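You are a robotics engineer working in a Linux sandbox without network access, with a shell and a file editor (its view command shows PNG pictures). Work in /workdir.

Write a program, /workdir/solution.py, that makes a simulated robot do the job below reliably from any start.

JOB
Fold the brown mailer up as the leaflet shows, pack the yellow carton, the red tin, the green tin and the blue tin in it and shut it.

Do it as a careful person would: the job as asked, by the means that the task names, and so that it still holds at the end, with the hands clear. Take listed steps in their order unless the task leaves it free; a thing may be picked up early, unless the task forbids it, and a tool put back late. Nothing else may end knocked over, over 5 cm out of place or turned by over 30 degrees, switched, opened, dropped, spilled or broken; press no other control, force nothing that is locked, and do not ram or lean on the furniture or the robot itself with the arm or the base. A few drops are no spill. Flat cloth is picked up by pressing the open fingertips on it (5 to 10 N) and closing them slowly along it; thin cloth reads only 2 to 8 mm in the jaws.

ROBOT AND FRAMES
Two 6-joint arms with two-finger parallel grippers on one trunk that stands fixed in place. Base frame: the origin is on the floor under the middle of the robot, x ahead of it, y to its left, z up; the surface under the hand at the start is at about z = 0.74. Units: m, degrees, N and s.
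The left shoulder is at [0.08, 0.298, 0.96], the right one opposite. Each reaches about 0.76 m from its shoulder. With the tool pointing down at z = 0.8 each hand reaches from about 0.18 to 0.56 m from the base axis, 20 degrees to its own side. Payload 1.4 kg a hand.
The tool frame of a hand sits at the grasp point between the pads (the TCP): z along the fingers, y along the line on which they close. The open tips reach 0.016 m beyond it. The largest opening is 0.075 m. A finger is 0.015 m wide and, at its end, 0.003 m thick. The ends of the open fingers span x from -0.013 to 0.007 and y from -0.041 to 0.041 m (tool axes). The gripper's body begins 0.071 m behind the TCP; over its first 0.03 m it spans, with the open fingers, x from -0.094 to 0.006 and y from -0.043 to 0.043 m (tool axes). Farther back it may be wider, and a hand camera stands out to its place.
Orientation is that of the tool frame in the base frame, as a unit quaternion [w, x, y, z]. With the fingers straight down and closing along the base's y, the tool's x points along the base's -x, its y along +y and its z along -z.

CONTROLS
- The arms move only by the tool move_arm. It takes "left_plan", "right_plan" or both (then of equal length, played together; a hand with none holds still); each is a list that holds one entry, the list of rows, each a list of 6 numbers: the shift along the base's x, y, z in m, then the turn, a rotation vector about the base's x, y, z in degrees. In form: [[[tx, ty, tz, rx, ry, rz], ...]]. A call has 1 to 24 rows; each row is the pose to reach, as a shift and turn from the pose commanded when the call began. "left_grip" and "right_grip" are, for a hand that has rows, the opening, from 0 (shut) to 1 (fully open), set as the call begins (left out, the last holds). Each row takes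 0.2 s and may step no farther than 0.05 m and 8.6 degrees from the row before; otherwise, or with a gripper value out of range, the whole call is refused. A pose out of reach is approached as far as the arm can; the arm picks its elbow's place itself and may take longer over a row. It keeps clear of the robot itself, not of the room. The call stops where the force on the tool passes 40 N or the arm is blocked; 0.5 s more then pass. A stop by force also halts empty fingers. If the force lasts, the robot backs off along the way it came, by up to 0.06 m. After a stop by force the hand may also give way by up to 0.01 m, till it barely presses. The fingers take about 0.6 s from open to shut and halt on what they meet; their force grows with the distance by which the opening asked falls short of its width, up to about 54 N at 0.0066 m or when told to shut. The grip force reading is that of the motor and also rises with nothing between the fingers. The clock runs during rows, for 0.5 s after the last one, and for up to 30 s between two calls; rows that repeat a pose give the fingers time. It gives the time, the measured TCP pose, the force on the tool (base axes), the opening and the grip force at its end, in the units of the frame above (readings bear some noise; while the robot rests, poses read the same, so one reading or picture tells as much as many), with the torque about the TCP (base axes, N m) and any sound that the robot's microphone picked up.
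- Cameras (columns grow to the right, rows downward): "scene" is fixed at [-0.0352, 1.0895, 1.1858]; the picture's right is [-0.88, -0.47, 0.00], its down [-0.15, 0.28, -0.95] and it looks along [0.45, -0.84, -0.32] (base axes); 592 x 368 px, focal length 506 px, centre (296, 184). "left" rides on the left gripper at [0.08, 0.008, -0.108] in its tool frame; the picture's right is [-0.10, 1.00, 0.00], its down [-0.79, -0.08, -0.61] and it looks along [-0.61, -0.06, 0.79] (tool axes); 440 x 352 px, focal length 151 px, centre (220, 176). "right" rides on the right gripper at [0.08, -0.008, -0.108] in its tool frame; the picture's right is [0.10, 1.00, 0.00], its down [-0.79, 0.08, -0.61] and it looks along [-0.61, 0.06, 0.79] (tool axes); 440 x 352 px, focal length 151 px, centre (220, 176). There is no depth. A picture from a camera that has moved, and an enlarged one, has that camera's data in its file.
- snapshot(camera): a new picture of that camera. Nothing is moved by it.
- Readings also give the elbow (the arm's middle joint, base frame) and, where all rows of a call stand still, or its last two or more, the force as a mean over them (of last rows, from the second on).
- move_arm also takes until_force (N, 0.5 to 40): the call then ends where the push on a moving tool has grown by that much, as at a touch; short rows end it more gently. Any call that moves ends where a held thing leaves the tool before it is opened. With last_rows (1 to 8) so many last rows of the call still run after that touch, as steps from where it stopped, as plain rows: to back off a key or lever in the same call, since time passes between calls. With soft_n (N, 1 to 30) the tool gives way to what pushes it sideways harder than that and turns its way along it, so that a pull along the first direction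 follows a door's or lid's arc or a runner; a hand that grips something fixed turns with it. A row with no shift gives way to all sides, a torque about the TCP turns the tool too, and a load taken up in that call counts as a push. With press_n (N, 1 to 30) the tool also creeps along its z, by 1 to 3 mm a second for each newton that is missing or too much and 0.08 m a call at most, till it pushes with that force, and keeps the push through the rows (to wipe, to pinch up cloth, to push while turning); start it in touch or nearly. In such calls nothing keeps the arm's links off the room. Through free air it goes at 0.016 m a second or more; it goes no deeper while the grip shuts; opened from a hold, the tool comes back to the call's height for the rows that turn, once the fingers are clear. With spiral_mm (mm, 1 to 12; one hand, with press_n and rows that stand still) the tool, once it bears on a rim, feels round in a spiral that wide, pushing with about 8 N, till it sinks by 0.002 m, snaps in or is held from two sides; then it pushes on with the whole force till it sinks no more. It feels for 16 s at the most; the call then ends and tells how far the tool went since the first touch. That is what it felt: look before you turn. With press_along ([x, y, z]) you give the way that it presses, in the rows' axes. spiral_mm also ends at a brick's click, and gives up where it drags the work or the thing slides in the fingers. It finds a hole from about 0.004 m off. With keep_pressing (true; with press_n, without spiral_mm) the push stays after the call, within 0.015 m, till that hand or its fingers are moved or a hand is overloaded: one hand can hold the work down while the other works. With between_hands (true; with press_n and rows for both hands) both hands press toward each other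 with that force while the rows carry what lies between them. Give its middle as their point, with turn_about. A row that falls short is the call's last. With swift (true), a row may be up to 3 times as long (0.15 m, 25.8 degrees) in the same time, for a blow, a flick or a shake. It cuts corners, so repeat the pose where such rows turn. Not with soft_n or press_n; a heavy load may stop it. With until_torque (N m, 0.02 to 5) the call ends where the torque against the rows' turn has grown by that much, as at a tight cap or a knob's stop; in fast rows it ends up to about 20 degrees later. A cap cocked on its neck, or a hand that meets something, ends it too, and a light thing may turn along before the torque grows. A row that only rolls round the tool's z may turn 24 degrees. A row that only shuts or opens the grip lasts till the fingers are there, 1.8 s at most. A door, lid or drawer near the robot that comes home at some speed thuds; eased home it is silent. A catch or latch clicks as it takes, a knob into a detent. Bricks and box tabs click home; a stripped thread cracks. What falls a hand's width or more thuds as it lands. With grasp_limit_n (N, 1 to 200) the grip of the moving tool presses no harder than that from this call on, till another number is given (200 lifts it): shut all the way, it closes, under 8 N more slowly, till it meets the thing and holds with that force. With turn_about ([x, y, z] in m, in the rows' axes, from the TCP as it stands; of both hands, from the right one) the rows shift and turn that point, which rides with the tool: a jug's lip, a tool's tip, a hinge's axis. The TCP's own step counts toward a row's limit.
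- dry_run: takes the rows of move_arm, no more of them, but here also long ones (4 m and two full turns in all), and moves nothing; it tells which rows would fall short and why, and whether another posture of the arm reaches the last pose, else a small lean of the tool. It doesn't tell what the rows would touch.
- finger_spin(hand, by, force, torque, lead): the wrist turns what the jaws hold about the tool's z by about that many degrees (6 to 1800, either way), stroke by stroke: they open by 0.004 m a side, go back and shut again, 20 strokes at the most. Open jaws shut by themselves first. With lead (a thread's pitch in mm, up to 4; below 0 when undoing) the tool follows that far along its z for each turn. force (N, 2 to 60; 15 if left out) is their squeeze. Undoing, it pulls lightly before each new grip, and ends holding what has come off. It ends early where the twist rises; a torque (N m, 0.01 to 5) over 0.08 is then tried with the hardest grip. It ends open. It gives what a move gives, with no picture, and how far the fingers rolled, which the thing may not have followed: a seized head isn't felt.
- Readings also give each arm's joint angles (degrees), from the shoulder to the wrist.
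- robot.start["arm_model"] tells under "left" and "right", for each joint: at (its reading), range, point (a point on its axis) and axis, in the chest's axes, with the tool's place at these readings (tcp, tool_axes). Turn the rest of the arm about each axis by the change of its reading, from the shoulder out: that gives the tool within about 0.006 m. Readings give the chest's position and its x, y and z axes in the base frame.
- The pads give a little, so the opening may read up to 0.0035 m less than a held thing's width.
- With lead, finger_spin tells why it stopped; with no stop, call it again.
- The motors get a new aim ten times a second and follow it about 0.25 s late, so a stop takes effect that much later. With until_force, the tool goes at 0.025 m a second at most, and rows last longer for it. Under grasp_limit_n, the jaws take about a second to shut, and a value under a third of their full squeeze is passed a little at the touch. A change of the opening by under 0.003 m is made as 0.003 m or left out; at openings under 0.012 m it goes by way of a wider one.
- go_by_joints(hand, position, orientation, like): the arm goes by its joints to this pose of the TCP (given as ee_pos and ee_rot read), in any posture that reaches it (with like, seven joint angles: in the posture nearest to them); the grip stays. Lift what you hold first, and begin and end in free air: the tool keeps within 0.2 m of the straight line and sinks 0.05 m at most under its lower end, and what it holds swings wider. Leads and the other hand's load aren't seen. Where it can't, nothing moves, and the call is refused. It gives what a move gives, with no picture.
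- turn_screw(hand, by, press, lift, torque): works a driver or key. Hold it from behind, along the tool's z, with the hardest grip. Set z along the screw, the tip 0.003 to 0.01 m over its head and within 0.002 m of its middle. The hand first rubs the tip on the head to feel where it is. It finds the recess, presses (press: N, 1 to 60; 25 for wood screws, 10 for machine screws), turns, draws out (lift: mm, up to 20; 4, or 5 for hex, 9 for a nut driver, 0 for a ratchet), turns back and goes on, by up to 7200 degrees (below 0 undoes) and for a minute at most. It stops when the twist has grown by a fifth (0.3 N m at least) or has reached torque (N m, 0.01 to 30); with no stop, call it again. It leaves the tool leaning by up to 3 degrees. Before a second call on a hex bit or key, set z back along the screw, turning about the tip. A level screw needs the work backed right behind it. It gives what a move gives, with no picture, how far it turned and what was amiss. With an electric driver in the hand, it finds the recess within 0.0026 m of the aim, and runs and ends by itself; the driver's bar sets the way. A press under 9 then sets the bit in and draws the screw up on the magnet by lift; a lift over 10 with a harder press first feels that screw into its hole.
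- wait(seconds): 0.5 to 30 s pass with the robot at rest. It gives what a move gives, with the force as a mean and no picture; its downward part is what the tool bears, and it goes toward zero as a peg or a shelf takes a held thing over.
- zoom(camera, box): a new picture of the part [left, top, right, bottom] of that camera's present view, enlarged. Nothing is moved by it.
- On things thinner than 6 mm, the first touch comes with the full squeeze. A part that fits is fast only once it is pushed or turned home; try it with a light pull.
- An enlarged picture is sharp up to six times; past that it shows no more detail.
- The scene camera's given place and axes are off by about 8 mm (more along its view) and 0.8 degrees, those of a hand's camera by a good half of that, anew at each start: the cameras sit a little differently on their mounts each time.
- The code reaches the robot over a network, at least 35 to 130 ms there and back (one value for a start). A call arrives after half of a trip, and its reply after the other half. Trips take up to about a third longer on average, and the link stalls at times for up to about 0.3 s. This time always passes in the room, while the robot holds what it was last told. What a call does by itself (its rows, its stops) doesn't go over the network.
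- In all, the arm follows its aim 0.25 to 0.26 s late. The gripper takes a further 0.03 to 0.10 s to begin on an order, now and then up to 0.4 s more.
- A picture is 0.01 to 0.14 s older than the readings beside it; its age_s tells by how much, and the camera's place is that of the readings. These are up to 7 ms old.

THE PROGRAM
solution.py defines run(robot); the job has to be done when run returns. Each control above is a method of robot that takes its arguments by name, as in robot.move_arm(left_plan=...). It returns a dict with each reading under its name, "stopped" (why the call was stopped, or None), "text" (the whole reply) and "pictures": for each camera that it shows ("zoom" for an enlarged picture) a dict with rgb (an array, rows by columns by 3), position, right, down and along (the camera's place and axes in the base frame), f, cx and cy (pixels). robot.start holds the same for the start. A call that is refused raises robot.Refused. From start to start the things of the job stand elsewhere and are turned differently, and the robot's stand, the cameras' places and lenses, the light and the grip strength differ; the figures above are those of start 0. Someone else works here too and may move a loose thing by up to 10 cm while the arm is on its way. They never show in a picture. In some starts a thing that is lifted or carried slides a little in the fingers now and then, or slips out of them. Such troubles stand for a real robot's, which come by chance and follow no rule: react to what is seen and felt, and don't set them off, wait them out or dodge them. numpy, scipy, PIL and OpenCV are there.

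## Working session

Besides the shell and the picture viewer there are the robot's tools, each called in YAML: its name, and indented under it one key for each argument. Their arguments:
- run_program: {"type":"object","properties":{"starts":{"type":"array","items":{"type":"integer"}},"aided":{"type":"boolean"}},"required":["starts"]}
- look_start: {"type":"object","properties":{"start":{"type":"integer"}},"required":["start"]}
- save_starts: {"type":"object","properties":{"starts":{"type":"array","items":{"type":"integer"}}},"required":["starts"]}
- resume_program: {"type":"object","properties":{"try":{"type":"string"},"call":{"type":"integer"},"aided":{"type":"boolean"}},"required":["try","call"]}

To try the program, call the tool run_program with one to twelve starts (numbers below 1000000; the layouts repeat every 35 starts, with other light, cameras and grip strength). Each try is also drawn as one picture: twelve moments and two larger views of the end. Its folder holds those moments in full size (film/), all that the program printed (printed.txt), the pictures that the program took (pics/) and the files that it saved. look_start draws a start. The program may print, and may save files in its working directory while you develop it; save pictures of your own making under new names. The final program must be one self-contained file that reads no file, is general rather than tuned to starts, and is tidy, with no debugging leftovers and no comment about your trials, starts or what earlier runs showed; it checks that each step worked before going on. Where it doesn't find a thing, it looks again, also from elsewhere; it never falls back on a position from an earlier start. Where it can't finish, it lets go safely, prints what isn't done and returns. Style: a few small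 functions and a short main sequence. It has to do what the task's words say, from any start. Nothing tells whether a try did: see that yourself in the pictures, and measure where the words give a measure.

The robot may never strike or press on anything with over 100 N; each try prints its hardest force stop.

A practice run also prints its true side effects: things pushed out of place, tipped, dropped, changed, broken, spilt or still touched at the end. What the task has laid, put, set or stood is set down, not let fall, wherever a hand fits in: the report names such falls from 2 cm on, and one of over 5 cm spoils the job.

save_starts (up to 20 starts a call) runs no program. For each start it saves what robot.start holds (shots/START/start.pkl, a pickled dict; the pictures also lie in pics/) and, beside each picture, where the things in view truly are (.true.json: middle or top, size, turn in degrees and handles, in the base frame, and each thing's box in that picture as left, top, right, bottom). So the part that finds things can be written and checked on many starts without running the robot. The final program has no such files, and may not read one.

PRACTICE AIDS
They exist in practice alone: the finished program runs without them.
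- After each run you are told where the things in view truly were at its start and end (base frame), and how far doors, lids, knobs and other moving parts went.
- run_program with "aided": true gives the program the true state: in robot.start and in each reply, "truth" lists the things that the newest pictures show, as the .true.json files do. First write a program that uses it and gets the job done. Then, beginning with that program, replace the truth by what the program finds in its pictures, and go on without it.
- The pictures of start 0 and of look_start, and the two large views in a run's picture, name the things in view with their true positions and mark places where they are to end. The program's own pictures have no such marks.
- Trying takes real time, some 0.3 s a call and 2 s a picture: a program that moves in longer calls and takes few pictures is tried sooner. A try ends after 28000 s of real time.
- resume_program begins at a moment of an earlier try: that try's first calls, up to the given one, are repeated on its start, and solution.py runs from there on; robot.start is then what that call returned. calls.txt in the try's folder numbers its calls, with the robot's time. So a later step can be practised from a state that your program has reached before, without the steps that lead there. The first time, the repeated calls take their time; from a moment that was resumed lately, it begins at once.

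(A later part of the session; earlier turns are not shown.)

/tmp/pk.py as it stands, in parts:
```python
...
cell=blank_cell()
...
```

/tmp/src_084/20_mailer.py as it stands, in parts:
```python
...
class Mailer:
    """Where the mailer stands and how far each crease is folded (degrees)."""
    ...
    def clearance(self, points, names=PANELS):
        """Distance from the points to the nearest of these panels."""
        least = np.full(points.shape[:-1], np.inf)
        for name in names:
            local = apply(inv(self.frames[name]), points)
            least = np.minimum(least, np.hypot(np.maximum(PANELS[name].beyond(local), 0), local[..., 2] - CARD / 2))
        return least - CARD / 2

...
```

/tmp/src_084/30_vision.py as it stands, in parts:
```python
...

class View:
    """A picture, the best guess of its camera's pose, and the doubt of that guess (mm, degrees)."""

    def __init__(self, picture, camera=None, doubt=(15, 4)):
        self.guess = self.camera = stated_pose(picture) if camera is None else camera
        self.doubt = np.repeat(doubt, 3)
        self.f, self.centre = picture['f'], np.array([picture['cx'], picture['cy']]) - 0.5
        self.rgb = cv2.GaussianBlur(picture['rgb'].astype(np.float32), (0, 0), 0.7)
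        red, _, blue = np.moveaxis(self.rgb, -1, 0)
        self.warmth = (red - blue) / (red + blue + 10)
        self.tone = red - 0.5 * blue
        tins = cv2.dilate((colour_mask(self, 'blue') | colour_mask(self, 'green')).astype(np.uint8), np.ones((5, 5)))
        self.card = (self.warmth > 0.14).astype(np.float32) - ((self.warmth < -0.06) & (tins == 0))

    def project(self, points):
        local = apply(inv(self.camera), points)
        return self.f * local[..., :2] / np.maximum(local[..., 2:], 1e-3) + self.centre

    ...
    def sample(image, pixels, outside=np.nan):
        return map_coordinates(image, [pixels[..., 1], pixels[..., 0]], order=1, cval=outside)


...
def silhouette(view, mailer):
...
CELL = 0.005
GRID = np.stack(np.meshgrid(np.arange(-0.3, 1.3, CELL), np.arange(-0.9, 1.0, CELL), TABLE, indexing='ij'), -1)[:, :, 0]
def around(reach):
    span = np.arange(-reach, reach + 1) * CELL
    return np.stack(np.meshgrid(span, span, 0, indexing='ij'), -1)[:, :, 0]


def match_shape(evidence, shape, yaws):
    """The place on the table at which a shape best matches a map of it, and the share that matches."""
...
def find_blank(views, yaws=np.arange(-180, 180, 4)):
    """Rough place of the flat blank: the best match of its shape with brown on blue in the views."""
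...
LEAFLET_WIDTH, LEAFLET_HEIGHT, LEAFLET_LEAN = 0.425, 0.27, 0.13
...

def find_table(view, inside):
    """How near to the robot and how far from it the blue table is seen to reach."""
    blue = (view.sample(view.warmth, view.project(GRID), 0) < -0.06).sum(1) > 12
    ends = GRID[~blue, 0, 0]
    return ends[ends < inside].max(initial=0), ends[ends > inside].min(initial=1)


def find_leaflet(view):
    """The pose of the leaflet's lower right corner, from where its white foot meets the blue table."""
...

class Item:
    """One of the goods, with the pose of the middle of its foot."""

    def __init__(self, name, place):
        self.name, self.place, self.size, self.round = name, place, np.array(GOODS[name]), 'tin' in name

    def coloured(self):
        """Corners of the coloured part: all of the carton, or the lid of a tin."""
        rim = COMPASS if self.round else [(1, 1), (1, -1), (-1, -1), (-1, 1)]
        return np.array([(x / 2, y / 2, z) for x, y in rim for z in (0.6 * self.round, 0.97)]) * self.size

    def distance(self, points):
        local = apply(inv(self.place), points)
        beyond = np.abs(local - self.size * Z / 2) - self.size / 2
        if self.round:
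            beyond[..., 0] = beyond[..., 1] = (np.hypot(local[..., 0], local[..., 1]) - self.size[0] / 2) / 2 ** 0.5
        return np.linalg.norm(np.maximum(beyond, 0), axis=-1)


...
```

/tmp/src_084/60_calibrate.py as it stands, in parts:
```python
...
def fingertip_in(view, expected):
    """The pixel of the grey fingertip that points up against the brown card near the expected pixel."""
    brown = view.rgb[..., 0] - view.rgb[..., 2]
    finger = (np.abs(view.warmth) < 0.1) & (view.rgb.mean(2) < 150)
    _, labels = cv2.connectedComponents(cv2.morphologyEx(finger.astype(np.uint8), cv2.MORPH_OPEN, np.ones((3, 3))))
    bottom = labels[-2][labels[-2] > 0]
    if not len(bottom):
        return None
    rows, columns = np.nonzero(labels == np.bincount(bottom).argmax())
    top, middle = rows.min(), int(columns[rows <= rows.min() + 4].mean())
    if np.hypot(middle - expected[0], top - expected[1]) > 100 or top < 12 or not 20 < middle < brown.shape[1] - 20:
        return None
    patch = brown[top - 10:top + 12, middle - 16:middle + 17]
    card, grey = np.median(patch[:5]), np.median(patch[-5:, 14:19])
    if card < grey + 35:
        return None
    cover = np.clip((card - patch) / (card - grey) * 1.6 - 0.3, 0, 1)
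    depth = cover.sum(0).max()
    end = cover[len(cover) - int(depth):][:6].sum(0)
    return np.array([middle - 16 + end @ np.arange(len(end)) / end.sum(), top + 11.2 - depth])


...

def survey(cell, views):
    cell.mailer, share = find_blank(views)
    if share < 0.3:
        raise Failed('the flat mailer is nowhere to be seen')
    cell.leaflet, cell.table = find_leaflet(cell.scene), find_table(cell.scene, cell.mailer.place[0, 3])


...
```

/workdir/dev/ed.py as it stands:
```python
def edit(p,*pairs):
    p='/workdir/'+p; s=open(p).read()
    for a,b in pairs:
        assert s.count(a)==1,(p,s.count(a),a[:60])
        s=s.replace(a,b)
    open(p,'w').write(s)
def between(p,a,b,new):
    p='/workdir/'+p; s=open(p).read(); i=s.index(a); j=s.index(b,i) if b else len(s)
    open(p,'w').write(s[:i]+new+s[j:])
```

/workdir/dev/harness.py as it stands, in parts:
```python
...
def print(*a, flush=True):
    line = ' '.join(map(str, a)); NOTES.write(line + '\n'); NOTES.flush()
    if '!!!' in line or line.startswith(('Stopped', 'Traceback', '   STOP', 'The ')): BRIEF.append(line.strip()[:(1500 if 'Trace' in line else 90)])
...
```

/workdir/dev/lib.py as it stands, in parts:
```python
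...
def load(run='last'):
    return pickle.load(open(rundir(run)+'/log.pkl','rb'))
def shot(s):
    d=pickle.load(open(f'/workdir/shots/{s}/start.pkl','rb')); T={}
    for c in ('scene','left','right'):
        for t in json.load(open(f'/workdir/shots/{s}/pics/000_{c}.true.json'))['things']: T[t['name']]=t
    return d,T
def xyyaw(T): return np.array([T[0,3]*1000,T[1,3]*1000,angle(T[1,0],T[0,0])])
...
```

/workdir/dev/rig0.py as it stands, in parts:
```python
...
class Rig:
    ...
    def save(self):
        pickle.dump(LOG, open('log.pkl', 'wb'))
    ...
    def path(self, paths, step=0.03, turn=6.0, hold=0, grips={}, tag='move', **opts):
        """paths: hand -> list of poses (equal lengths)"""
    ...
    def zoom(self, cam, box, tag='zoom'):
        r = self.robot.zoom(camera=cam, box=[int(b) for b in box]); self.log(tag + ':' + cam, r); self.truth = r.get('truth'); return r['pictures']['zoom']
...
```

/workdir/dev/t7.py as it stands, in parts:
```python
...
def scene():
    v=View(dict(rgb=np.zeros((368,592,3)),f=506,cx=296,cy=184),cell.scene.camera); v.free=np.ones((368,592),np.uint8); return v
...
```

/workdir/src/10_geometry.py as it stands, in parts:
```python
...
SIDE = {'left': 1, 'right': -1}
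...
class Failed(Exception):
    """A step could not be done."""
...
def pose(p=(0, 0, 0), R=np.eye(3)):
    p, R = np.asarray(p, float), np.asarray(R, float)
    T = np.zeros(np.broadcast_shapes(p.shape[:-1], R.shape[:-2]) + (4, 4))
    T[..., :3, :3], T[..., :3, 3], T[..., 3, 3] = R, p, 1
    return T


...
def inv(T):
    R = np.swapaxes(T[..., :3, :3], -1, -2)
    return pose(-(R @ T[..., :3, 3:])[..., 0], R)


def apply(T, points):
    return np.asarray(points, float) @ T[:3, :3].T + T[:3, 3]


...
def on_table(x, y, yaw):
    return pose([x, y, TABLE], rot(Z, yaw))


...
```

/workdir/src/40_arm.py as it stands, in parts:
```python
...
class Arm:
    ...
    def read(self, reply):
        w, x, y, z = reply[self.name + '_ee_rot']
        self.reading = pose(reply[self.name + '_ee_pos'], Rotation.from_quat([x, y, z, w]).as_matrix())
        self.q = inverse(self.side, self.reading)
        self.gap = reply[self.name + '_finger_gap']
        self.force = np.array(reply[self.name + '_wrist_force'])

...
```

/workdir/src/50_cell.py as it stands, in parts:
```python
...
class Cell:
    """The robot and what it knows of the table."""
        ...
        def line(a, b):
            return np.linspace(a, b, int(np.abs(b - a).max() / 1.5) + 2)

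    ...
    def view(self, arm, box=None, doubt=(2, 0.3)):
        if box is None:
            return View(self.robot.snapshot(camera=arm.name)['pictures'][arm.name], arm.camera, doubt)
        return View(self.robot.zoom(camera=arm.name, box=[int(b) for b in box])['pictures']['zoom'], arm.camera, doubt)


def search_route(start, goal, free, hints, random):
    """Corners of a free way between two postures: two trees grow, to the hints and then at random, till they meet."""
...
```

```bash
cd /workdir && grep -n "View(" src/*.py dev/*.py | cut -c1-170; python3 - <<'E'
exec(open('/workdir/dev/lib.py').read())
r=pickle.load(open('/tmp/cast.pkl','rb')); a=np.array(r['right']); print(a[a[:,1]<0.25]); a=np.array(r['left']); print(a[a[:,5]<120])
L=load('091_start41'); files=sorted(glob.glob('/workdir/runs/091_start41/pics/*.png')); print(len(files),files[:6])
out={}
for f in files[::3]:
    im=np.array(Image.open(f).convert('RGB')).astype(float); Lg=np.log(im+3); rb=Lg[...,0]-Lg[...,2]; gm=Lg[...,1]-(Lg[...,0]+Lg[...,2])/2
    card=(rb>0.3)&(rb<0.7)&(im.mean(2)>110); tab=(rb<-0.12)
    if card.sum()>3000 and tab.sum()>3000: out.setdefault(os.path.basename(f).split('_',1)[1],[]).append((np.median(rb[card]),np.median(rb[tab]),np.median(im[card].mean(1))))
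for k,v in out.items(): v=np.array(v); print(k,len(v),v.mean(0),v.std(0),v.min(0),v.max(0))
E
```

```text
src/50_cell.py:11:        self.scene = View(robot.start['pictures']['scene'], doubt=(8, 0.8))
src/50_cell.py:160:        return View(self.robot.zoom(camera='scene', box=box)['pictures']['zoom'], self.scene.camera, (0.3, 0.03))
src/50_cell.py:197:            return View(self.robot.snapshot(camera=arm.name)['pictures'][arm.name], arm.camera, doubt)
src/50_cell.py:198:        return View(self.robot.zoom(camera=arm.name, box=[int(b) for b in box])['pictures']['zoom'], arm.camera, doubt)
src/60_calibrate.py:134:    survey(cell, [cell.scene] + [View(cell.robot.start['pictures'][name]) for name in SIDE])
src/60_calibrate.py:138:        cell.scene = View(cell.robot.snapshot(camera='scene')['pictures']['scene'], doubt=(8, 0.8))
dev/cast.py:6:        v=View(d['pictures'][c]); sil=silhouette(v,M); ring=(cv2.dilate(sil,np.ones((41,41)))>0)&(sil==0)
dev/colors.py:10:        v=View(d['pictures'][c]); L=np.log(v.rgb+8); ac=np.stack([L[...,0]-L[...,1],L[...,2]-L[...,1]],-1)
dev/colors2.py:5:        v=View(d['pictures'][c]); L=np.log(v.rgb+8); ac=np.stack([L[...,0]-L[...,1],L[...,2]-L[...,1]],-1).reshape(-1,2)
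dev/e8.py:4:    views=[cell.scene]+[View(spy.start['pictures'][h]) for h in SIDE]
dev/harness_old.py:51:    return View(cell.robot.zoom(camera='scene', box=[int(u - w), int(v - h), int(u + w), int(v + h)])['pictures']['zoom'], s.camera, (0.3, 0.03))
dev/layouts.py:6:    v=View(d['pictures']['scene'],doubt=(8,0.8)); fit_mailer([v],M,slide=(0.01,0.01),reaches=(25,25,16,8,8,6,4,3,3))
dev/over.py:13:            v=View(e['pic']|{'rgb':rgb},e['cams'][e['kw']['camera']]); im=cv2.resize(rgb,None,fx=k,fy=k,interpolation=cv2.INTER_CUBIC)
dev/plan_map.py:8:    v=View(d['pictures']['scene'],doubt=(8,0.8)); fit_mailer([v],M,slide=(0.01,0.01),reaches=(25,25,16,8,8,6,4,3,3))
dev/smoke.py:34:    survey(cell, [cell.scene] + [View(cell.robot.start['pictures'][name]) for name in SIDE])
dev/surv.py:7:    try: survey(cell,[cell.scene]+[View(d['pictures'][n]) for n in SIDE])
dev/t10.py:8:        v=View(pic,e['cams'][e['kw']['camera']]); it,miss=find_item(v,'yellow carton')
dev/t6.py:26:        v=View(dict(rgb=im,f=800,cx=220,cy=176),np.eye(4))
dev/t7.py:6:    v=View(dict(rgb=im,f=151,cx=220,cy=176),tool@arm.eye); v.free=mask; return v
dev/t7.py:8:    v=View(dict(rgb=np.zeros((368,592,3)),f=506,cx=296,cy=184),cell.scene.camera); v.free=np.ones((368,592),np.uint8); return v
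dev/t9.py:12:        v=View(pic,e['cams'][e['kw']['camera']])
dev/tips.py:8:        v=View(dict(e['pic'],rgb=np.array(Image.open(f).convert('RGB')))); p=fingertip_in(v,(220,176))
[[  105.       0.      -0.2      0.      -0.     254.17   177.27 15896.  ]
 [  106.       0.22    -0.5      0.04    -0.02   177.24   105.74  6580.  ]]
[[    7.       0.45    -0.34     0.08     0.02    90.35   114.33 13555.  ]]
180 ['/workdir/runs/091_start41/pics/000_left.png', '/workdir/runs/091_start41/pics/000_right.png', '/workdir/runs/091_start41/pics/000_scene.png', '/workdir/runs/091_start41/pics/004_scene.png', '/workdir/runs/091_start41/pics/006_left.png', '/workdir/runs/091_start41/pics/009_left.png']
left.png 36 [  0.4   -0.32 175.86] [ 0.02  0.02 16.22] [  0.38  -0.34 131.33] [  0.49  -0.28 198.67]
scene.png 1 [  0.47  -0.23 202.67] [0. 0. 0.] [  0.47  -0.23 202.67] [  0.47  -0.23 202.67]
zoom.png 3 [  0.44  -0.3  170.89] [0.04 0.06 5.87] [  0.41  -0.34 162.67] [  0.5   -0.22 176.  ]
right.png 4 [  0.46  -0.25 179.75] [ 0.01  0.01 10.41] [  0.45  -0.26 164.33] [  0.47  -0.24 193.67]
```

```bash
cd /workdir && python3 - <<'E'
exec(open('/workdir/dev/lib.py').read())
ims=[]
for s,c in ((105,'right'),(7,'left'),(106,'right')):
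    d,T=shot(s); ims.append(d['pictures'][c]['rgb'])
Image.fromarray(np.hstack(ims).astype(np.uint8)).save('/tmp/a.png')
E
```

```text
(no output)
```

View /tmp/a.png

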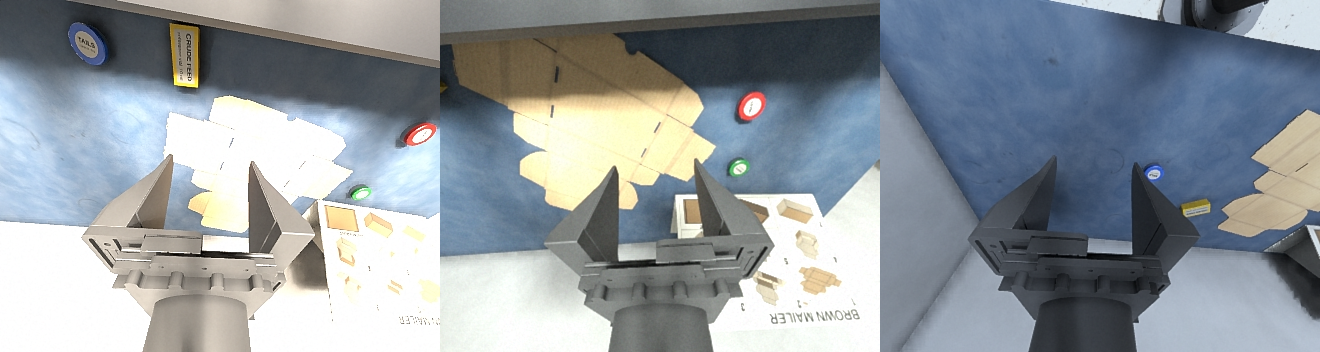

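```bash
cd /workdir && python3 - <<'E'
exec(open('/workdir/dev/lib.py').read())
out=[]
for s in sorted(int(s) for s in os.listdir('/workdir/shots')):
    d,T=shot(s); m=T['brown mailer']; M=Mailer(on_table(m['centre'][0],m['centre'][1],m['yaw']+90))
    for c in ('scene','left','right'):
        v=View(d['pictures'][c]); sil=silhouette(v,M)>0; clip=sil&(v.rgb[...,0]>248); n=(clip|sil&(v.warmth>0.1)).sum()
        out.append((clip.sum()/n,(clip&(v.warmth<0.12)).sum()/n,s,c,np.median(v.rgb[-60:-20,200:240]) if c!='scene' else 0, v.rgb.mean()))
out.sort(reverse=True)
for o in out[:22]: print('%.2f %.2f %d %s body %.0f mean %.0f'%o)
print(np.percentile([o[5] for o in out],[0,5,25,50,75,95,100]))
E
sed -n 20,50p dev/smoke.py; cat src/75_goods.py
```

```text
0.99 0.96 105 right body 181 mean 184
0.85 0.01 3 left body 84 mean 166
0.83 0.04 158 left body 117 mean 163
0.76 0.00 109 right body 101 mean 158
0.75 0.64 155 scene body 0 mean 182
0.72 0.20 145 right body 135 mean 164
0.67 0.01 70 left body 62 mean 143
0.65 0.00 124 left body 101 mean 159
0.64 0.00 119 right body 91 mean 133
0.60 0.00 5 left body 81 mean 137
0.60 0.01 84 right body 85 mean 140
0.58 0.14 75 left body 88 mean 144
0.57 0.00 107 scene body 0 mean 159
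0.57 0.00 47 right body 100 mean 135
0.53 0.01 37 right body 117 mean 137
0.51 0.03 2 right body 85 mean 153
0.51 0.06 113 right body 100 mean 135
0.49 0.01 35 right body 97 mean 123
0.48 0.29 7 left body 104 mean 153
0.48 0.00 124 right body 71 mean 146
0.42 0.00 41 scene body 0 mean 138
0.40 0.00 82 right body 88 mean 132
[ 95.11 106.03 117.71 127.02 135.51 153.61 184.03]
                    if k.get("grasp_limit_n") == 40 and s.gap[h] == 0 and sys._getframe(4).f_code.co_name == "squeeze_side": s.gap[h] = 0.0086; heard = "click, click"
        r = {'stopped': None, 'text': '', 'heard': heard}
        for h in SIDE:
            x, y, z, w = Rotation.from_matrix(s.T[h][:3, :3]).as_quat()
            r |= {h + '_ee_pos': s.T[h][:3, 3], h + '_ee_rot': [w, x, y, z], h + '_finger_gap': s.gap[h], h + '_wrist_force': [0, 0, 0]}
        return r
    def wait(s, seconds): assert 0.5 <= seconds <= 30; s.n += 1; return {}
def wrap(owner, name):
    def deco(f):
        old = getattr(owner, name) if owner else globals()[name]
        def _new(*a, **k): return f(old, *a, **k)
        setattr(owner, name, _new) if owner else globals().__setitem__(name, _new)
    return deco
def calibrate(cell):
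    survey(cell, [cell.scene] + [View(cell.robot.start['pictures'][name]) for name in SIDE])
    for arm in cell.arms.values(): cell.park(arm)
    for arm in cell.arms.values():
        for q in tour(arm, viewpoints(cell, arm), 9): cell.travel(arm, arm.tool_at(q), FULL_GAP)
        cell.park(arm)
    for n in GOODS:
        if n in TRUTH: cell.items[n] = Item(n, on_table(*TRUTH[n]['centre'][:2], TRUTH[n]['yaw']))
        else: cell.items[n] = Item(n, on_table(0.4, -0.6 + 0.01 * len(n), 0))
Cell.look = lambda self, spans=(): True
PUT = {}
@wrap(None, 'take_item')
def _(old, cell, name, targets):
    cell.robot.held = item = cell.items[name]; put = old(cell, name, targets)
    if put is not None: PUT[name] = (put, item)
    return put
@wrap(None, 'nudge')
def _(old, cell, name):


# ---------------------------------------------------------------- moving the goods

PAD = np.array([-0.001, 0, 0.008])
LOOKOUTS = np.array([(0.4, 0.33, 0), (0.36, 0.55, 0), (0.55, 0.25, 0), (0.3, 0.1, 0)]) + TABLE * Z
PACKED = {'yellow carton': (-0.008, -0.058), 'red tin': (0.02, 0.025), 'green tin': (-0.027, 0.055), 'blue tin': (-0.027, -0.004)}


def ring(middle, radius):
    return middle + radius * np.c_[COMPASS, np.zeros(len(COMPASS))]


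def locate(cell, names, first=None):
    """Find items in a hand's picture; failing that, look from other places."""
    arms, missing = sorted(cell.arms.values(), key=lambda arm: arm is not first), list(names)
    for arm, lookout in [(arm, None) for arm in arms] + [(arm, at) for at in LOOKOUTS for arm in arms]:
        if lookout is not None:
            cell.park(cell.other(arm))
            cell.look_at(arm, ring(lookout * [1, arm.side, 1], 0.2), lookout * [0.7, arm.side, 1] + 0.36 * Z)
        view = cell.view(arm)
        missing = [name for name in missing if not cell.spot(arm, view, name)]
        if not missing:
            return
    raise Failed(f'the {missing[0]} is nowhere to be seen')


def grasp_ways(cell, arm, item, hold, places, gap, rolls, start=None):
    """The best way down to the item at one of these places (pairs of cost and pose), however it may be turned there."""
    spins, ways = pose(R=[rot(Z, spin) for spin in range(0, 360, 15 if item.round else 180)]), []
    for roll, (cost, place) in itertools.product(rolls, places):
        tools = place @ spins @ turn_about(-np.sign(roll) * item.size[1] / 2 * Y, X, roll) @ hold
        swings = np.abs(arm.joints_for(tools) - arm.joints_for(tools if start is None else start)).max(1)
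        ways += [(cost + abs(roll) / 4 + max(swing - 60, 0) / 60, [moved(tool, rise * Z) for rise in (0.075, 0.04, 0)])
                 for tool, swing in zip(tools, swings)]
    return rank(cell, arm, ways, [cell.mailer] * 3, gap, ignored=flat_panels([cell.mailer]), beside=cell.other(arm).parked_balls())


def plan_move(cell, name, targets):
    """The strokes that take an item and that put it at one of the targets; both None where there is no way."""
    item, plans = cell.items.pop(name), []
    for pitch, cost in {0: 0, -12: 0.2, -24: 0.5, -33: 1, -42: 1.5, 12: 1, 24: 2}.items():
        R = rot(Y, pitch) @ DOWN
        hold = pose((0.014 + abs(pitch) / 18000) * Z - R @ PAD, R)
        for arm in cell.arms.values():
            if not plans or max(plan[0] for plan in plans) < 23.5 - cost:
                plans += [(take.score + put.score - cost, take, put)
                          for take in grasp_ways(cell, arm, item, hold, [(0, item.place)], item.size[1] + 0.02, (0, -10, 10))
                          for put in grasp_ways(cell, arm, item, hold, targets, item.size[1], (0, -7, 7, -14, 14), take.tools[0])]
    cell.items[name] = item
    return max(plans, key=lambda plan: plan[0], default=[None] * 3)[1:]


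def nudge_ways(cell, name):
    """Ways to slide an item toward the middle of a hand's reach, with the shut fingertips on its top."""
    item, strokes = cell.items.pop(name), []
    foot, shifts = item.place[:3, 3], ring(0, 0.06)[::2]
    room = [other.distance(foot + shifts) for other in cell.items.values()] + [cell.mailer.clearance(foot + shifts), cell.room_at(foot + shifts)]
    for arm in cell.arms.values():
        costs = 100 * np.linalg.norm((foot + shifts - [0.38, 0.3 * arm.side, TABLE]) * [1, 0.5, 1], axis=1) + 200 * np.maximum(0.045 - np.min(room, 0), 0)
        ways = []
        for i, pitch, heading, cost in choices(dict(enumerate(costs)), near(-12, 12, 4, 0.3), near(0, 20, 3, 0)):
            tool = touch(rot(Z, heading) @ rot(Y, pitch) @ DOWN, foot + item.size * Z, Z)
            ways.append((cost, [moved(tool, shift) for shift in (0.035 * Z, 0 * Z, shifts[i], shifts[i] + 0.035 * Z)]))
        strokes += rank(cell, arm, ways, [cell.mailer] * 4, beside=cell.other(arm).parked_balls())
    cell.items[name] = item
    return strokes


def nudge(cell, name):
    """Slide an item that no grasp reaches a little nearer."""
    stroke, planned = max(nudge_ways(cell, name), key=lambda way: way.score, default=None), cell.items[name].place
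    if stroke is None:
        raise Failed(f'the {name} is out of reach')
    cell.park(cell.other(stroke.arm))
    cell.travel(stroke.arm, stroke.tools[0], 0)
    locate(cell, [name], stroke.arm)
    if within(planned, cell.items[name].place, 0.008, 181) and within(stroke.arm.tool, stroke.tools[0], 0.02, 10):
        cell.follow(stroke.arm, [moved(stroke.tools[1], 0.008 * Z)], rest=1)
        cell.settle(stroke.arm)
        stroke.arm.push = -5 * Z
        cell.follow(stroke.arm, stroke.tools[1:2], pace=0.004, rest=1)
        cell.follow(stroke.arm, stroke.tools[2:3], pace=0.005, rest=1)
        let_go(cell, stroke.arm, 0.04 * Z)
        locate(cell, [name], stroke.arm)


def lower(cell, arm, tool):
    """Come straight down to a pose. Tells whether the hand got there."""
    try:
        cell.follow(arm, [moved(tool, 0.026 * Z)], pace=0.012, rest=1)
        cell.settle(arm)
        if not cell.follow(arm, [moved(tool, 0.006 * Z)], pace=0.006, rest=1) or distance(arm.tool, arm.aim)[0] > 0.007:
            return False
        cell.make_up(arm, most=0.5)
        return cell.follow(arm, [tool], pace=0.004, rest=1)
    except Failed:
        return False


def take_item(cell, name, targets):
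    """Grasp an item where it now lies and lift it. Returns the stroke that puts it down, or None if that failed."""
    take, put = plan_move(cell, name, targets)
    if take is None:
        return nudge(cell, name)
    arm, planned = take.arm, cell.items[name]
    cell.park(cell.other(arm))
    cell.travel(arm, take.tools[0], planned.size[1] + 0.022)
    cell.follow(arm, take.tools[1:2], pace=0.012, rest=1)
    locate(cell, [name], arm)
    item = cell.items[name]
    turn = 0 if item.round else (offset(planned.place, item.place)[5] + 90) % 180 - 90
    if distance(planned.place, item.place)[0] > 0.012 or abs(turn) > 10 or not within(arm.tool, take.tools[1], 0.02, 10):
        return None
    tool = pose(item.place[:3, 3], rot(Z, turn)) @ moved(take.tools[2], -planned.place[:3, 3])
    cell.follow(arm, [moved(tool, 0.04 * Z)])
    if lower(cell, arm, tool):
        cell.follow(arm, [tool], grip=0, rest=5, grasp_limit_n=20)
        if holds(arm, item):
            del cell.items[name]
            arm.load = np.array([[*apply(inv(tool) @ item.place, item.size * [x, 0, 0.5]), 0.022] for x in (-0.25, 0.25)])
            cell.follow(arm, [moved(tool, 0.06 * Z)], pace=0.012)
            return put
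    release(cell, arm, item)
    return None


def holds(arm, item):
    return abs(arm.gap - item.size[1] + 0.001) < 0.004


def release(cell, arm, item):
    cell.follow(arm, [arm.aim], grip=item.size[1] + 0.007, rest=3, grasp_limit_n=200)
    arm.load = np.zeros((0, 4))
    cell.follow(arm, [moved(arm.aim, 0.075 * Z)], pace=0.012)


def back_off(cell):
    """Set down what a hand holds, and take the hands back from whatever they are at."""
    for arm in cell.arms.values():
        if len(arm.load):
            lower(cell, arm, moved(arm.tool, (TABLE + 0.008 - arm.tip[2]) * Z))
            arm.load = np.zeros((0, 4))
        if cell.gaps(arm, arm.q[None])[0] < 0.02:
            withdraw(cell, arm)


def move_item(cell, name, targets, arrived):
    """Bring an item to one of the targets, till it is seen at a point that counts as arrived."""
    for _ in range(8):
        item = cell.items[name]
        try:
            put = take_item(cell, name, targets)
            if put is None:
                continue
            cell.travel(put.arm, put.tools[0])
            if holds(put.arm, item):
                lower(cell, put.arm, moved(put.tools[2], -0.001 * Z))
            release(cell, put.arm, item)
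            cell.look_at(put.arm, ring(apply(put.tools[2], PAD), 0.036), put.tools[2][:3, 3] + [-0.04, 0, 0.22])
            locate(cell, [name], put.arm)
        except Failed:
            back_off(cell)
            locate(cell, [name])
        if arrived(cell.items[name].place[:3, 3]):
            return
    raise Failed(f'the {name} could not be put in its place')


def clear_away(cell, shapes):
    """Set aside the goods that the mailer would meet as it goes through these shapes. Tells whether there were any."""
    def in_the_way(points, margin):
        room = np.array([shape.clearance(points) for shape in shapes])
        return (room.min(0) < np.minimum(room[0] - 0.004, margin - 0.02)) | (room[-1] < margin)

    names = [name for name, item in cell.items.items() if in_the_way(item.place[:3, 3], 0.08)]
    for name in names:
        spots = np.array([(x, y, TABLE) for x in np.arange(0.26, 0.52, 0.04) for y in np.arange(-0.64, 0.62, 0.04)])
        room = [cell.items[other].distance(spots) for other in cell.items.keys() - {name}] + [shapes[0].clearance(spots), cell.room_at(spots)]
        spots = spots[cell.borne(spots, 0.05) & (np.min(room, 0) > 0.07) & ~in_the_way(spots, 0.1) & (np.abs(spots[:, 1] + 0.08) > 0.41)]
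        costs = 10 * np.linalg.norm(spots - cell.items[name].place[:3, 3], axis=1) + 10 * np.abs(spots[:, 0] - 0.36)
        move_item(cell, name, [(costs[i] - costs.min(), on_table(*spots[i, :2], yaw)) for i in np.argsort(costs)[:4]
                               for yaw in ((0,) if cell.items[name].round else (0, 45, 90, 135))], lambda point: not in_the_way(point, 0.08))
    return bool(names)


def inside(mailer, point):
    return PANELS['base'].beyond(apply(inv(mailer.place), point)) < -0.015


def spots_inside(cell, name):
    """Free places for an item in the box, as near as may be to the one that leaves room for the others."""
    steps, (length, width, _) = np.arange(-40, 41) * 0.003, GOODS[name]
    spots = np.array(sorted(itertools.product(steps, steps, [CARD]), key=np.linalg.norm)) + [*PACKED[name], 0]
    ends = spots + np.array([1, -1])[:, None, None] * (length - width) / 2 * X
    room = [other.distance(apply(cell.mailer.place, ends)) for other in cell.items.values() if other.name != name]
    spots = spots[((np.min(room, 0) > width / 2 + 0.002) & (np.abs(ends) < [0.034, 0.062, 1]).all(-1)).all(0)][:30:6]
    if not len(spots):
        raise Failed(f'there is no room in the box for the {name}')
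    return [(1200 * np.linalg.norm(spot - spots[0]), cell.mailer.place @ pose(spot)) for spot in spots]


def not_packed(cell):
    """The goods that neither hand sees in the box."""
    missing, middle = list(GOODS), cell.mailer.place[:3, 3]
    for arm in sorted(cell.arms.values(), key=lambda arm: np.linalg.norm(arm.tip - middle)):
        if missing:
            cell.park(cell.other(arm))
            cell.look_at(arm, ring(middle, 0.06), middle + [-0.03, 0.03 * arm.side, 0.25])
            view = cell.view(arm)
            found = {name: find_item(view, name) for name in missing}
            missing = [name for name, (item, miss) in found.items() if miss > 0.025 or not inside(cell.mailer, item.place[:3, 3])]
    return missing
```

```bash
cd /workdir && python3 - <<'E'
exec(open('dev/ed.py').read())
edit('src/30_vision.py',
('''class View:
    """A picture, the best guess of its camera's pose, and the doubt of that guess (mm, degrees)."""

    def __init__(self, picture, camera=None, doubt=(15, 4)):
''','''CARD_COLOUR, TABLE_COLOUR = np.array([255, 217, 168]), np.array([74, 87, 102])


class Tint:
    """What a camera does to colours: the gains that undo its cast, and whether it washes the card out to white."""

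    def __init__(self, view=None, blank=None):
        self.gains, self.washed = np.ones(3), False
        if view is not None:
            within_it = silhouette(view, blank) > 0
            beside = ~within_it & (cv2.dilate(within_it.astype(np.uint8), np.ones((61, 61))) > 0)
            sound = (view.rgb.max(2) < 245) & (view.rgb.min(2) > 20)
            casts = np.log(np.vstack([view.rgb[sound & within_it & (view.warmth > 0.08)] / CARD_COLOUR,
                                      view.rgb[sound & beside & (view.warmth < -0.05)] / TABLE_COLOUR, np.ones((200, 3))]))
            self.gains = np.exp(np.median(casts.mean(1, keepdims=True) - casts, 0))
            self.washed = (self.white(view.rgb) & within_it).sum() > 0.15 * within_it.sum()

    @staticmethod
    def white(rgb):
        return (rgb[..., 0] > 248) & (rgb.min(2) > 195)

    def undone(self, rgb):
        return np.where(self.washed & self.white(rgb)[..., None], CARD_COLOUR, rgb * self.gains).astype(np.float32)


class View:
    """A picture, the best guess of its camera's pose, and the doubt of that guess (mm, degrees)."""

    def __init__(self, picture, tint, camera=None, doubt=(15, 4)):
'''),
("cv2.GaussianBlur(picture['rgb'].astype(np.float32), (0, 0), 0.7)","cv2.GaussianBlur(tint.undone(picture['rgb']), (0, 0), 0.7)"))
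edit('src/50_cell.py',
("        self.scene = View(robot.start['pictures']['scene'], doubt=(8, 0.8))\n        self.mailer, self.leaflet, self.table, self.items = None, None, (0, 1), {}",
 "        self.tints = {name: Tint() for name in ('scene', *SIDE)}\n        self.scene, self.mailer, self.leaflet, self.table, self.items = None, None, None, (0, 1), {}"),
("['pictures']['zoom'], self.scene.camera, (0.3, 0.03))","['pictures']['zoom'], self.tints['scene'], self.scene.camera, (0.3, 0.03))"),
('''        if box is None:
            return View(self.robot.snapshot(camera=arm.name)['pictures'][arm.name], arm.camera, doubt)
        return View(self.robot.zoom(camera=arm.name, box=[int(b) for b in box])['pictures']['zoom'], arm.camera, doubt)
''','''        if box is None:
            picture = self.robot.snapshot(camera=arm.name)['pictures'][arm.name]
        else:
            picture = self.robot.zoom(camera=arm.name, box=[int(b) for b in box])['pictures']['zoom']
        return View(picture, self.tints[arm.name], arm.camera, doubt)
'''))
edit('src/60_calibrate.py',
('''def survey(cell, views):
    cell.mailer, share = find_blank(views)
    if share < 0.3:
        raise Failed('the flat mailer is nowhere to be seen')
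''','''def survey(cell):
    """Find the blank, the leaflet and the table roughly in the first pictures, and learn each camera's tint."""
    pictures = cell.robot.start['pictures']
    views = {name: View(pictures[name], tint) for name, tint in cell.tints.items()}
    blank = find_blank(views.values())[0]
    cell.tints = {name: Tint(view, blank) for name, view in views.items()}
    views = {name: View(pictures[name], tint) for name, tint in cell.tints.items()}
    cell.scene, (cell.mailer, share) = views['scene'], find_blank(views.values())
    if share < 0.3:
        raise Failed('the flat mailer is nowhere to be seen')
'''),
("    survey(cell, [cell.scene] + [View(cell.robot.start['pictures'][name]) for name in SIDE])\n","    survey(cell)\n"),
("['pictures']['scene'], doubt=(8, 0.8))","['pictures']['scene'], cell.tints['scene'], doubt=(8, 0.8))"),
("(view.rgb.mean(2) < 150)","(view.rgb.mean(2) < 195)"))
edit('dev/smoke.py',("survey(cell, [cell.scene] + [View(cell.robot.start['pictures'][name]) for name in SIDE])","survey(cell)"))
E
cat > dev/surv.py <<'E'
exec(open('/workdir/dev/lib.py').read())
class R: pass
starts=[int(a) for a in sys.argv[1:]] or sorted((int(s) for s in os.listdir('/workdir/shots')),key=lambda s:(s%35,s))
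rows={}
for s in starts:
    d,T=shot(s); r=R(); r.start=d; cell=Cell(r)
    try: survey(cell)
    except Failed as e: print(s,'FAILED',e); continue
    m=T['brown mailer']; c=np.array([m['centre'][0]*1000,m['centre'][1]*1000,m['yaw']+90]); e=xyyaw(cell.mailer.place)-c
    rows.setdefault(s%35,[]).append([s,*e,*(xyyaw(cell.leaflet)-c*[1,1,0]),*(np.array(cell.table)*1000-c[0])])
    w=[n for n,t in cell.tints.items() if t.washed]
    if w: print(s,'washed',w)
for k,r in rows.items():
    r=np.array(r); med=np.median(r,0); med[:4]=0; dev=r-med
    for x in dev:
        if (np.abs(x[1:])>[22,22,6,22,25,5,30,40]).any(): print(int(x[0]),'blank',x[1:4].round(),'leaflet',x[4:7].round(),'table',x[7:].round())
E
python3 dev/surv.py
```

```text
105 washed ['right']
145 washed ['right']
7 washed ['left']
155 washed ['scene']
70 blank [-4. -5. -1.] leaflet [ -5. -35.   0.] table [-10.   5.]
105 blank [  1. -10.  -1.] leaflet [ 15. -50.   0.] table [15. 40.]
140 blank [  1. -10.  -1.] leaflet [ 3. 61. -2.] table [ 5. -5.]
36 blank [14. -8.  1.] leaflet [ 0. 40.  0.] table [-5. 30.]
142 blank [ 6. -2.  0.] leaflet [10. 15.  0.] table [60.  5.]
3 blank [-14.  -9.   0.] leaflet [-15.  -5.   0.] table [-30. -35.]
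38 blank [-9. -9.  0.] leaflet [  5. -25.   0.] table [ 0. 45.]
108 blank [-14.   1.   0.] leaflet [-15.  30.   0.] table [-15. -30.]
5 blank [-3.  0. -4.] leaflet [-12.  15.  -2.] table [ 30. -25.]
40 blank [  7. -25.   0.] leaflet [ 25. -30.   0.] table [-5. 55.]
6 blank [3. 6. 3.] leaflet [  7. -69.   2.] table [15.  0.]
41 blank [-2.  6.  3.] leaflet [-100.  258.  -26.] table [ -5. -25.]
76 blank [-7.  1.  3.] leaflet [  2. -79.   2.] table [-5.  0.]
111 blank [ 3. 21. -1.] leaflet [-10.  50.   0.] table [ 30. -10.]
42 blank [ 7. -4. -4.] leaflet [ 5. 16.  0.] table [-40.  15.]
77 blank [-3. -4. -4.] leaflet [-23.  -5.   2.] table [-75. -25.]
8 blank [-11.   6.  -1.] leaflet [-20.   0.   0.] table [-30. -10.]
43 blank [-11.   6.  -1.] leaflet [-22.   1.  -2.] table [-30.  -5.]
78 blank [ 4. 26. -1.] leaflet [ 0. 15.  0.] table [0. 5.]
9 blank [-16.   0.  -1.] leaflet [-20.  -2.   0.] table [-15. -40.]
79 blank [-11.   0.  -1.] leaflet [ 35. -37.   0.] table [25. 45.]
114 blank [-1.  5. -1.] leaflet [27.  0.  2.] table [25. 10.]
149 blank [-11.   5.   3.] leaflet [-18.  25.   2.] table [-15. -55.]
10 blank [6. 0. 4.] leaflet [32.  0.  2.] table [25. 60.]
45 blank [ 1. 10.  4.] leaflet [-20.  20.   0.] table [-20. -50.]
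116 blank [-6. 18.  0.] leaflet [-22.  34.  -2.] table [  0. -55.]
151 blank [ -6. -12.   0.] leaflet [  5. -30.   0.] table [-5.  5.]
13 blank [-5.  4. -4.] leaflet [ 20. -60.   0.] table [ 5. 20.]
48 blank [ 5. -1.  0.] leaflet [  0. -30.   0.] table [-5.  0.]
85 blank [-11.   6.  -3.] leaflet [-15.  25.   0.] table [  0. -30.]
156 blank [ 2.  6. -5.] leaflet [  0. -45.   0.] table [-15.   0.]
87 blank [ 6. -1.  4.] leaflet [ 8. 35. -2.] table [-5. 15.]
158 blank [9. 6. 2.] leaflet [-35.  55.   0.] table [ -5. -90.]
19 blank [11.  0.  0.] leaflet [45.  1.  0.] table [15. 80.]
54 blank [-4.  5.  0.] leaflet [ 25. -14.   0.] table [10. 40.]
159 blank [-9. 15.  4.] leaflet [-15.  76.   0.] table [-10. -15.]
```

```bash
cd /workdir && cat > /tmp/t3.py <<'E'
exec(open('/workdir/dev/lib.py').read())
class R: pass
ims=[]
for s in map(int,sys.argv[1:]):
    d,T=shot(s); r=R(); r.start=d; cell=Cell(r); survey(cell); view=cell.scene
    pixels = view.project(GRID)
    warmth, light = view.sample(view.warmth, pixels, np.nan), view.sample(view.rgb[..., 0], pixels, 0)
    table = (warmth < -0.07) & (light > 20)
    paper = (np.abs(warmth - 0.03) < 0.1) & (light > 1.5 * np.median(light[table]))
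    im=np.stack([view.sample(view.rgb[...,k],pixels,0) for k in range(3)],-1); ev=np.stack([paper*255,paper*255,table*255],-1)
    both=np.vstack([im[80:260,150:][::-1,::-1],ev[80:260,150:][::-1,::-1]]).astype(np.uint8).copy()
    for k in (0,180):
        p=[apply(cell.leaflet,[0,y,0]) for y in (0,LEAFLET_WIDTH)]; q=[(int(379-(a[1]+0.9)/CELL),int(259-(a[0]+0.3)/CELL)+k) for a in p]; cv2.line(both,q[0],q[1],(255,0,0),1)
    ims.append(cv2.resize(both,None,fx=1.5,fy=1.5))
Image.fromarray(np.hstack(ims)).save('/tmp/a.png')
E
python3 /tmp/t3.py 41 111 6 155
```

```text
(no output)
```

View /tmp/a.png

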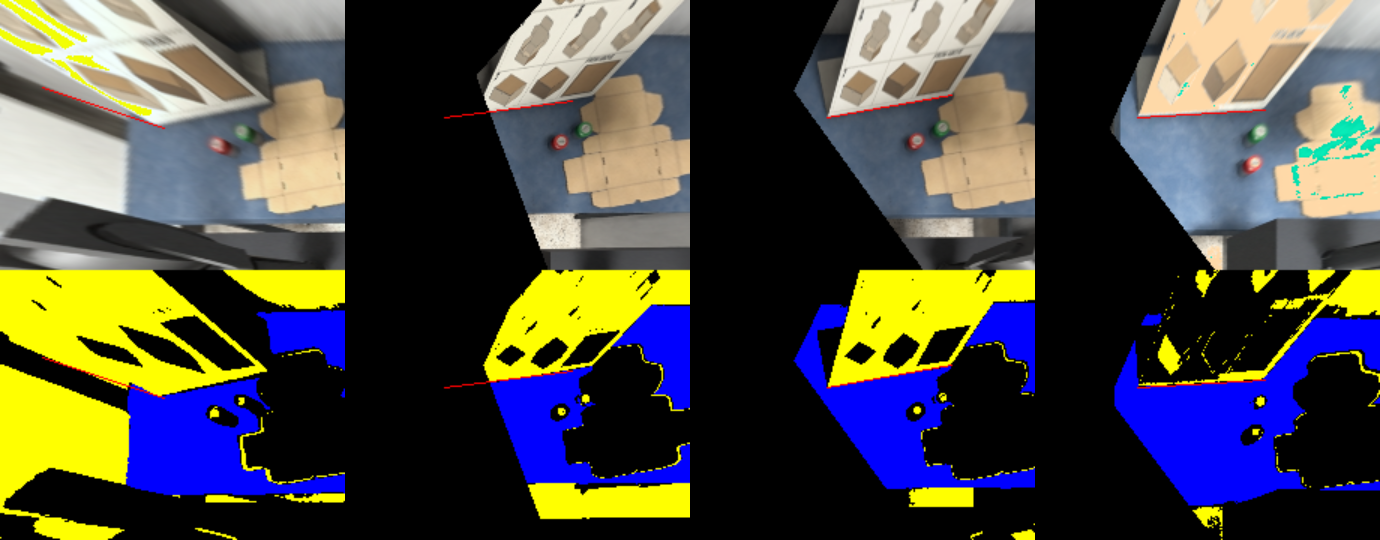

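```bash
cd /workdir && python3 - <<'E'
exec(open('dev/ed.py').read())
between('src/30_vision.py','def find_table(','class Item:','''def map_table(views):
    """For each cell of the grid, how many views show the blue table there, and how many show something brighter."""
    blue, bright = np.zeros((2, *GRID.shape[:2]))
    for view in views:
        pixels = view.project(GRID)
        warmth, light = view.sample(view.warmth, pixels), view.sample(view.rgb[..., 0], pixels, 0)
        table = (warmth < -0.07) & (light > 20)
        if table.any():
            blue, bright = blue + table, bright + ((warmth > -0.05) & (light > 1.5 * np.median(light[table])))
    return blue, bright


def find_room(views, blank):
    """How near to the robot and how far from it the table reaches, and the pose of the leaflet's lower right corner."""
    blue, bright = map_table(views)
    ends, inside = GRID[(blue > len(views) / 10).sum(1) < 20, 0, 0], blank.place[0, 3]
    near_end, far_end = ends[ends < inside].max(initial=0), ends[ends > inside].min(initial=1)
    x, y, _ = np.moveaxis(around(60), -1, 0)
    strip = (np.abs(x) < 0.028) & (np.abs(y) < LEAFLET_WIDTH / 2 + 0.04)
    foot = strip * np.where((x > 0) & (np.abs(y) < LEAFLET_WIDTH / 2), 1.0, -1.0) * np.where(y < -0.17, 3, 1)
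    paper = bright * (GRID[..., 0] < far_end - 0.04) * (blank.clearance(GRID) > 0.012)
    place, _ = match_shape((paper - blue) / (paper + blue + 1) * (GRID[..., 1] > -0.05), foot, np.arange(-30, 31, 2))
    return (near_end, far_end), place @ pose(-LEAFLET_WIDTH / 2 * Y)


''')
edit('src/60_calibrate.py',
("""        raise Failed('the flat mailer is nowhere to be seen')
    cell.leaflet, cell.table = find_leaflet(cell.scene), find_table(cell.scene, cell.mailer.place[0, 3])
""","""        raise Failed('the flat mailer is nowhere to be seen')
    for view in views.values():
        view.guess = view.camera = cell.mailer.place @ inv(find_blank([view], near_yaws(cell.mailer))[0].place) @ view.camera
    cell.table, cell.leaflet = find_room(views.values(), cell.mailer)
"""))
E
sed -n 1,123p src/20_mailer.py | grep -n "def clearance" -A16; grep -h "calibrated" runs/091*/notes.txt | cut -c1-100
```

```text
89:    def clearance(self, points, names=PANELS):
90-        """Distance from the points to the nearest of these panels."""
91-        least = np.full(points.shape[:-1], np.inf)
92-        for name in names:
93-            local = apply(inv(self.frames[name]), points)
94-            least = np.minimum(least, np.hypot(np.maximum(PANELS[name].beyond(local), 0), local[..., 2] - CARD / 2))
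95-        return least - CARD / 2
96-
97-    def hits(self, eye, points):
98-        """For each panel, where rays from the eye meet it: 1 at the given points, infinite for a miss."""
99-        shares = []
100-        for name, panel in PANELS.items():
101-            back = inv(self.frames[name])
102-            start, ray = apply(back, eye), (points - eye) @ back[:3, :3].T
103-            share = (CARD / 2 - start[2]) / (ray[:, 2] + 1e-12)
104-            shares.append(np.where((share > 0) & (panel.beyond(start + share[:, None] * ray) < 0), share, np.inf))
105-        return np.array(shares).T
== 59 calibrated leaflet [537.2 243.7   6. ] table [125. 755.]  (real 86, waited 48)
== 61 calibrated leaflet [592.4 252.6   2. ] table [165. 805.]  (real 97, waited 52)
== 59 calibrated leaflet [511.9 165.7  10. ] table [150. 750.]  (real 85, waited 50)
== 56 calibrated leaflet [575.4 134.6  -8. ] table [220. 860.]  (real 98, waited 49)
== 56 calibrated leaflet [624.2 267.1  12. ] table [200. 860.]  (real 90, waited 49)
== 57 calibrated leaflet [495.2 293.   -4. ] table [120. 760.]  (real 87, waited 51)
    old(cell); mark(cell, f'calibrated leaflet {xyyaw(cell.leaflet)} table {np.array(cell.table) * 1
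== 56 calibrated leaflet [557.2 188.7   6. ] table [185. 830.]  (real 92, waited 47)
== 62 calibrated leaflet [560.  222.5   0. ] table [230. 865.]  (real 93, waited 50)
== 110 calibrated leaflet [685.  137.5   0. ] table [260. 925.]  (real 136, waited 86)
== 59 calibrated leaflet [530.  172.5   0. ] table [110. 785.]  (real 93, waited 52)
== 65 calibrated leaflet [331.2 193.8 -34. ] table [255. 900.]  (real 91, waited 54)
```

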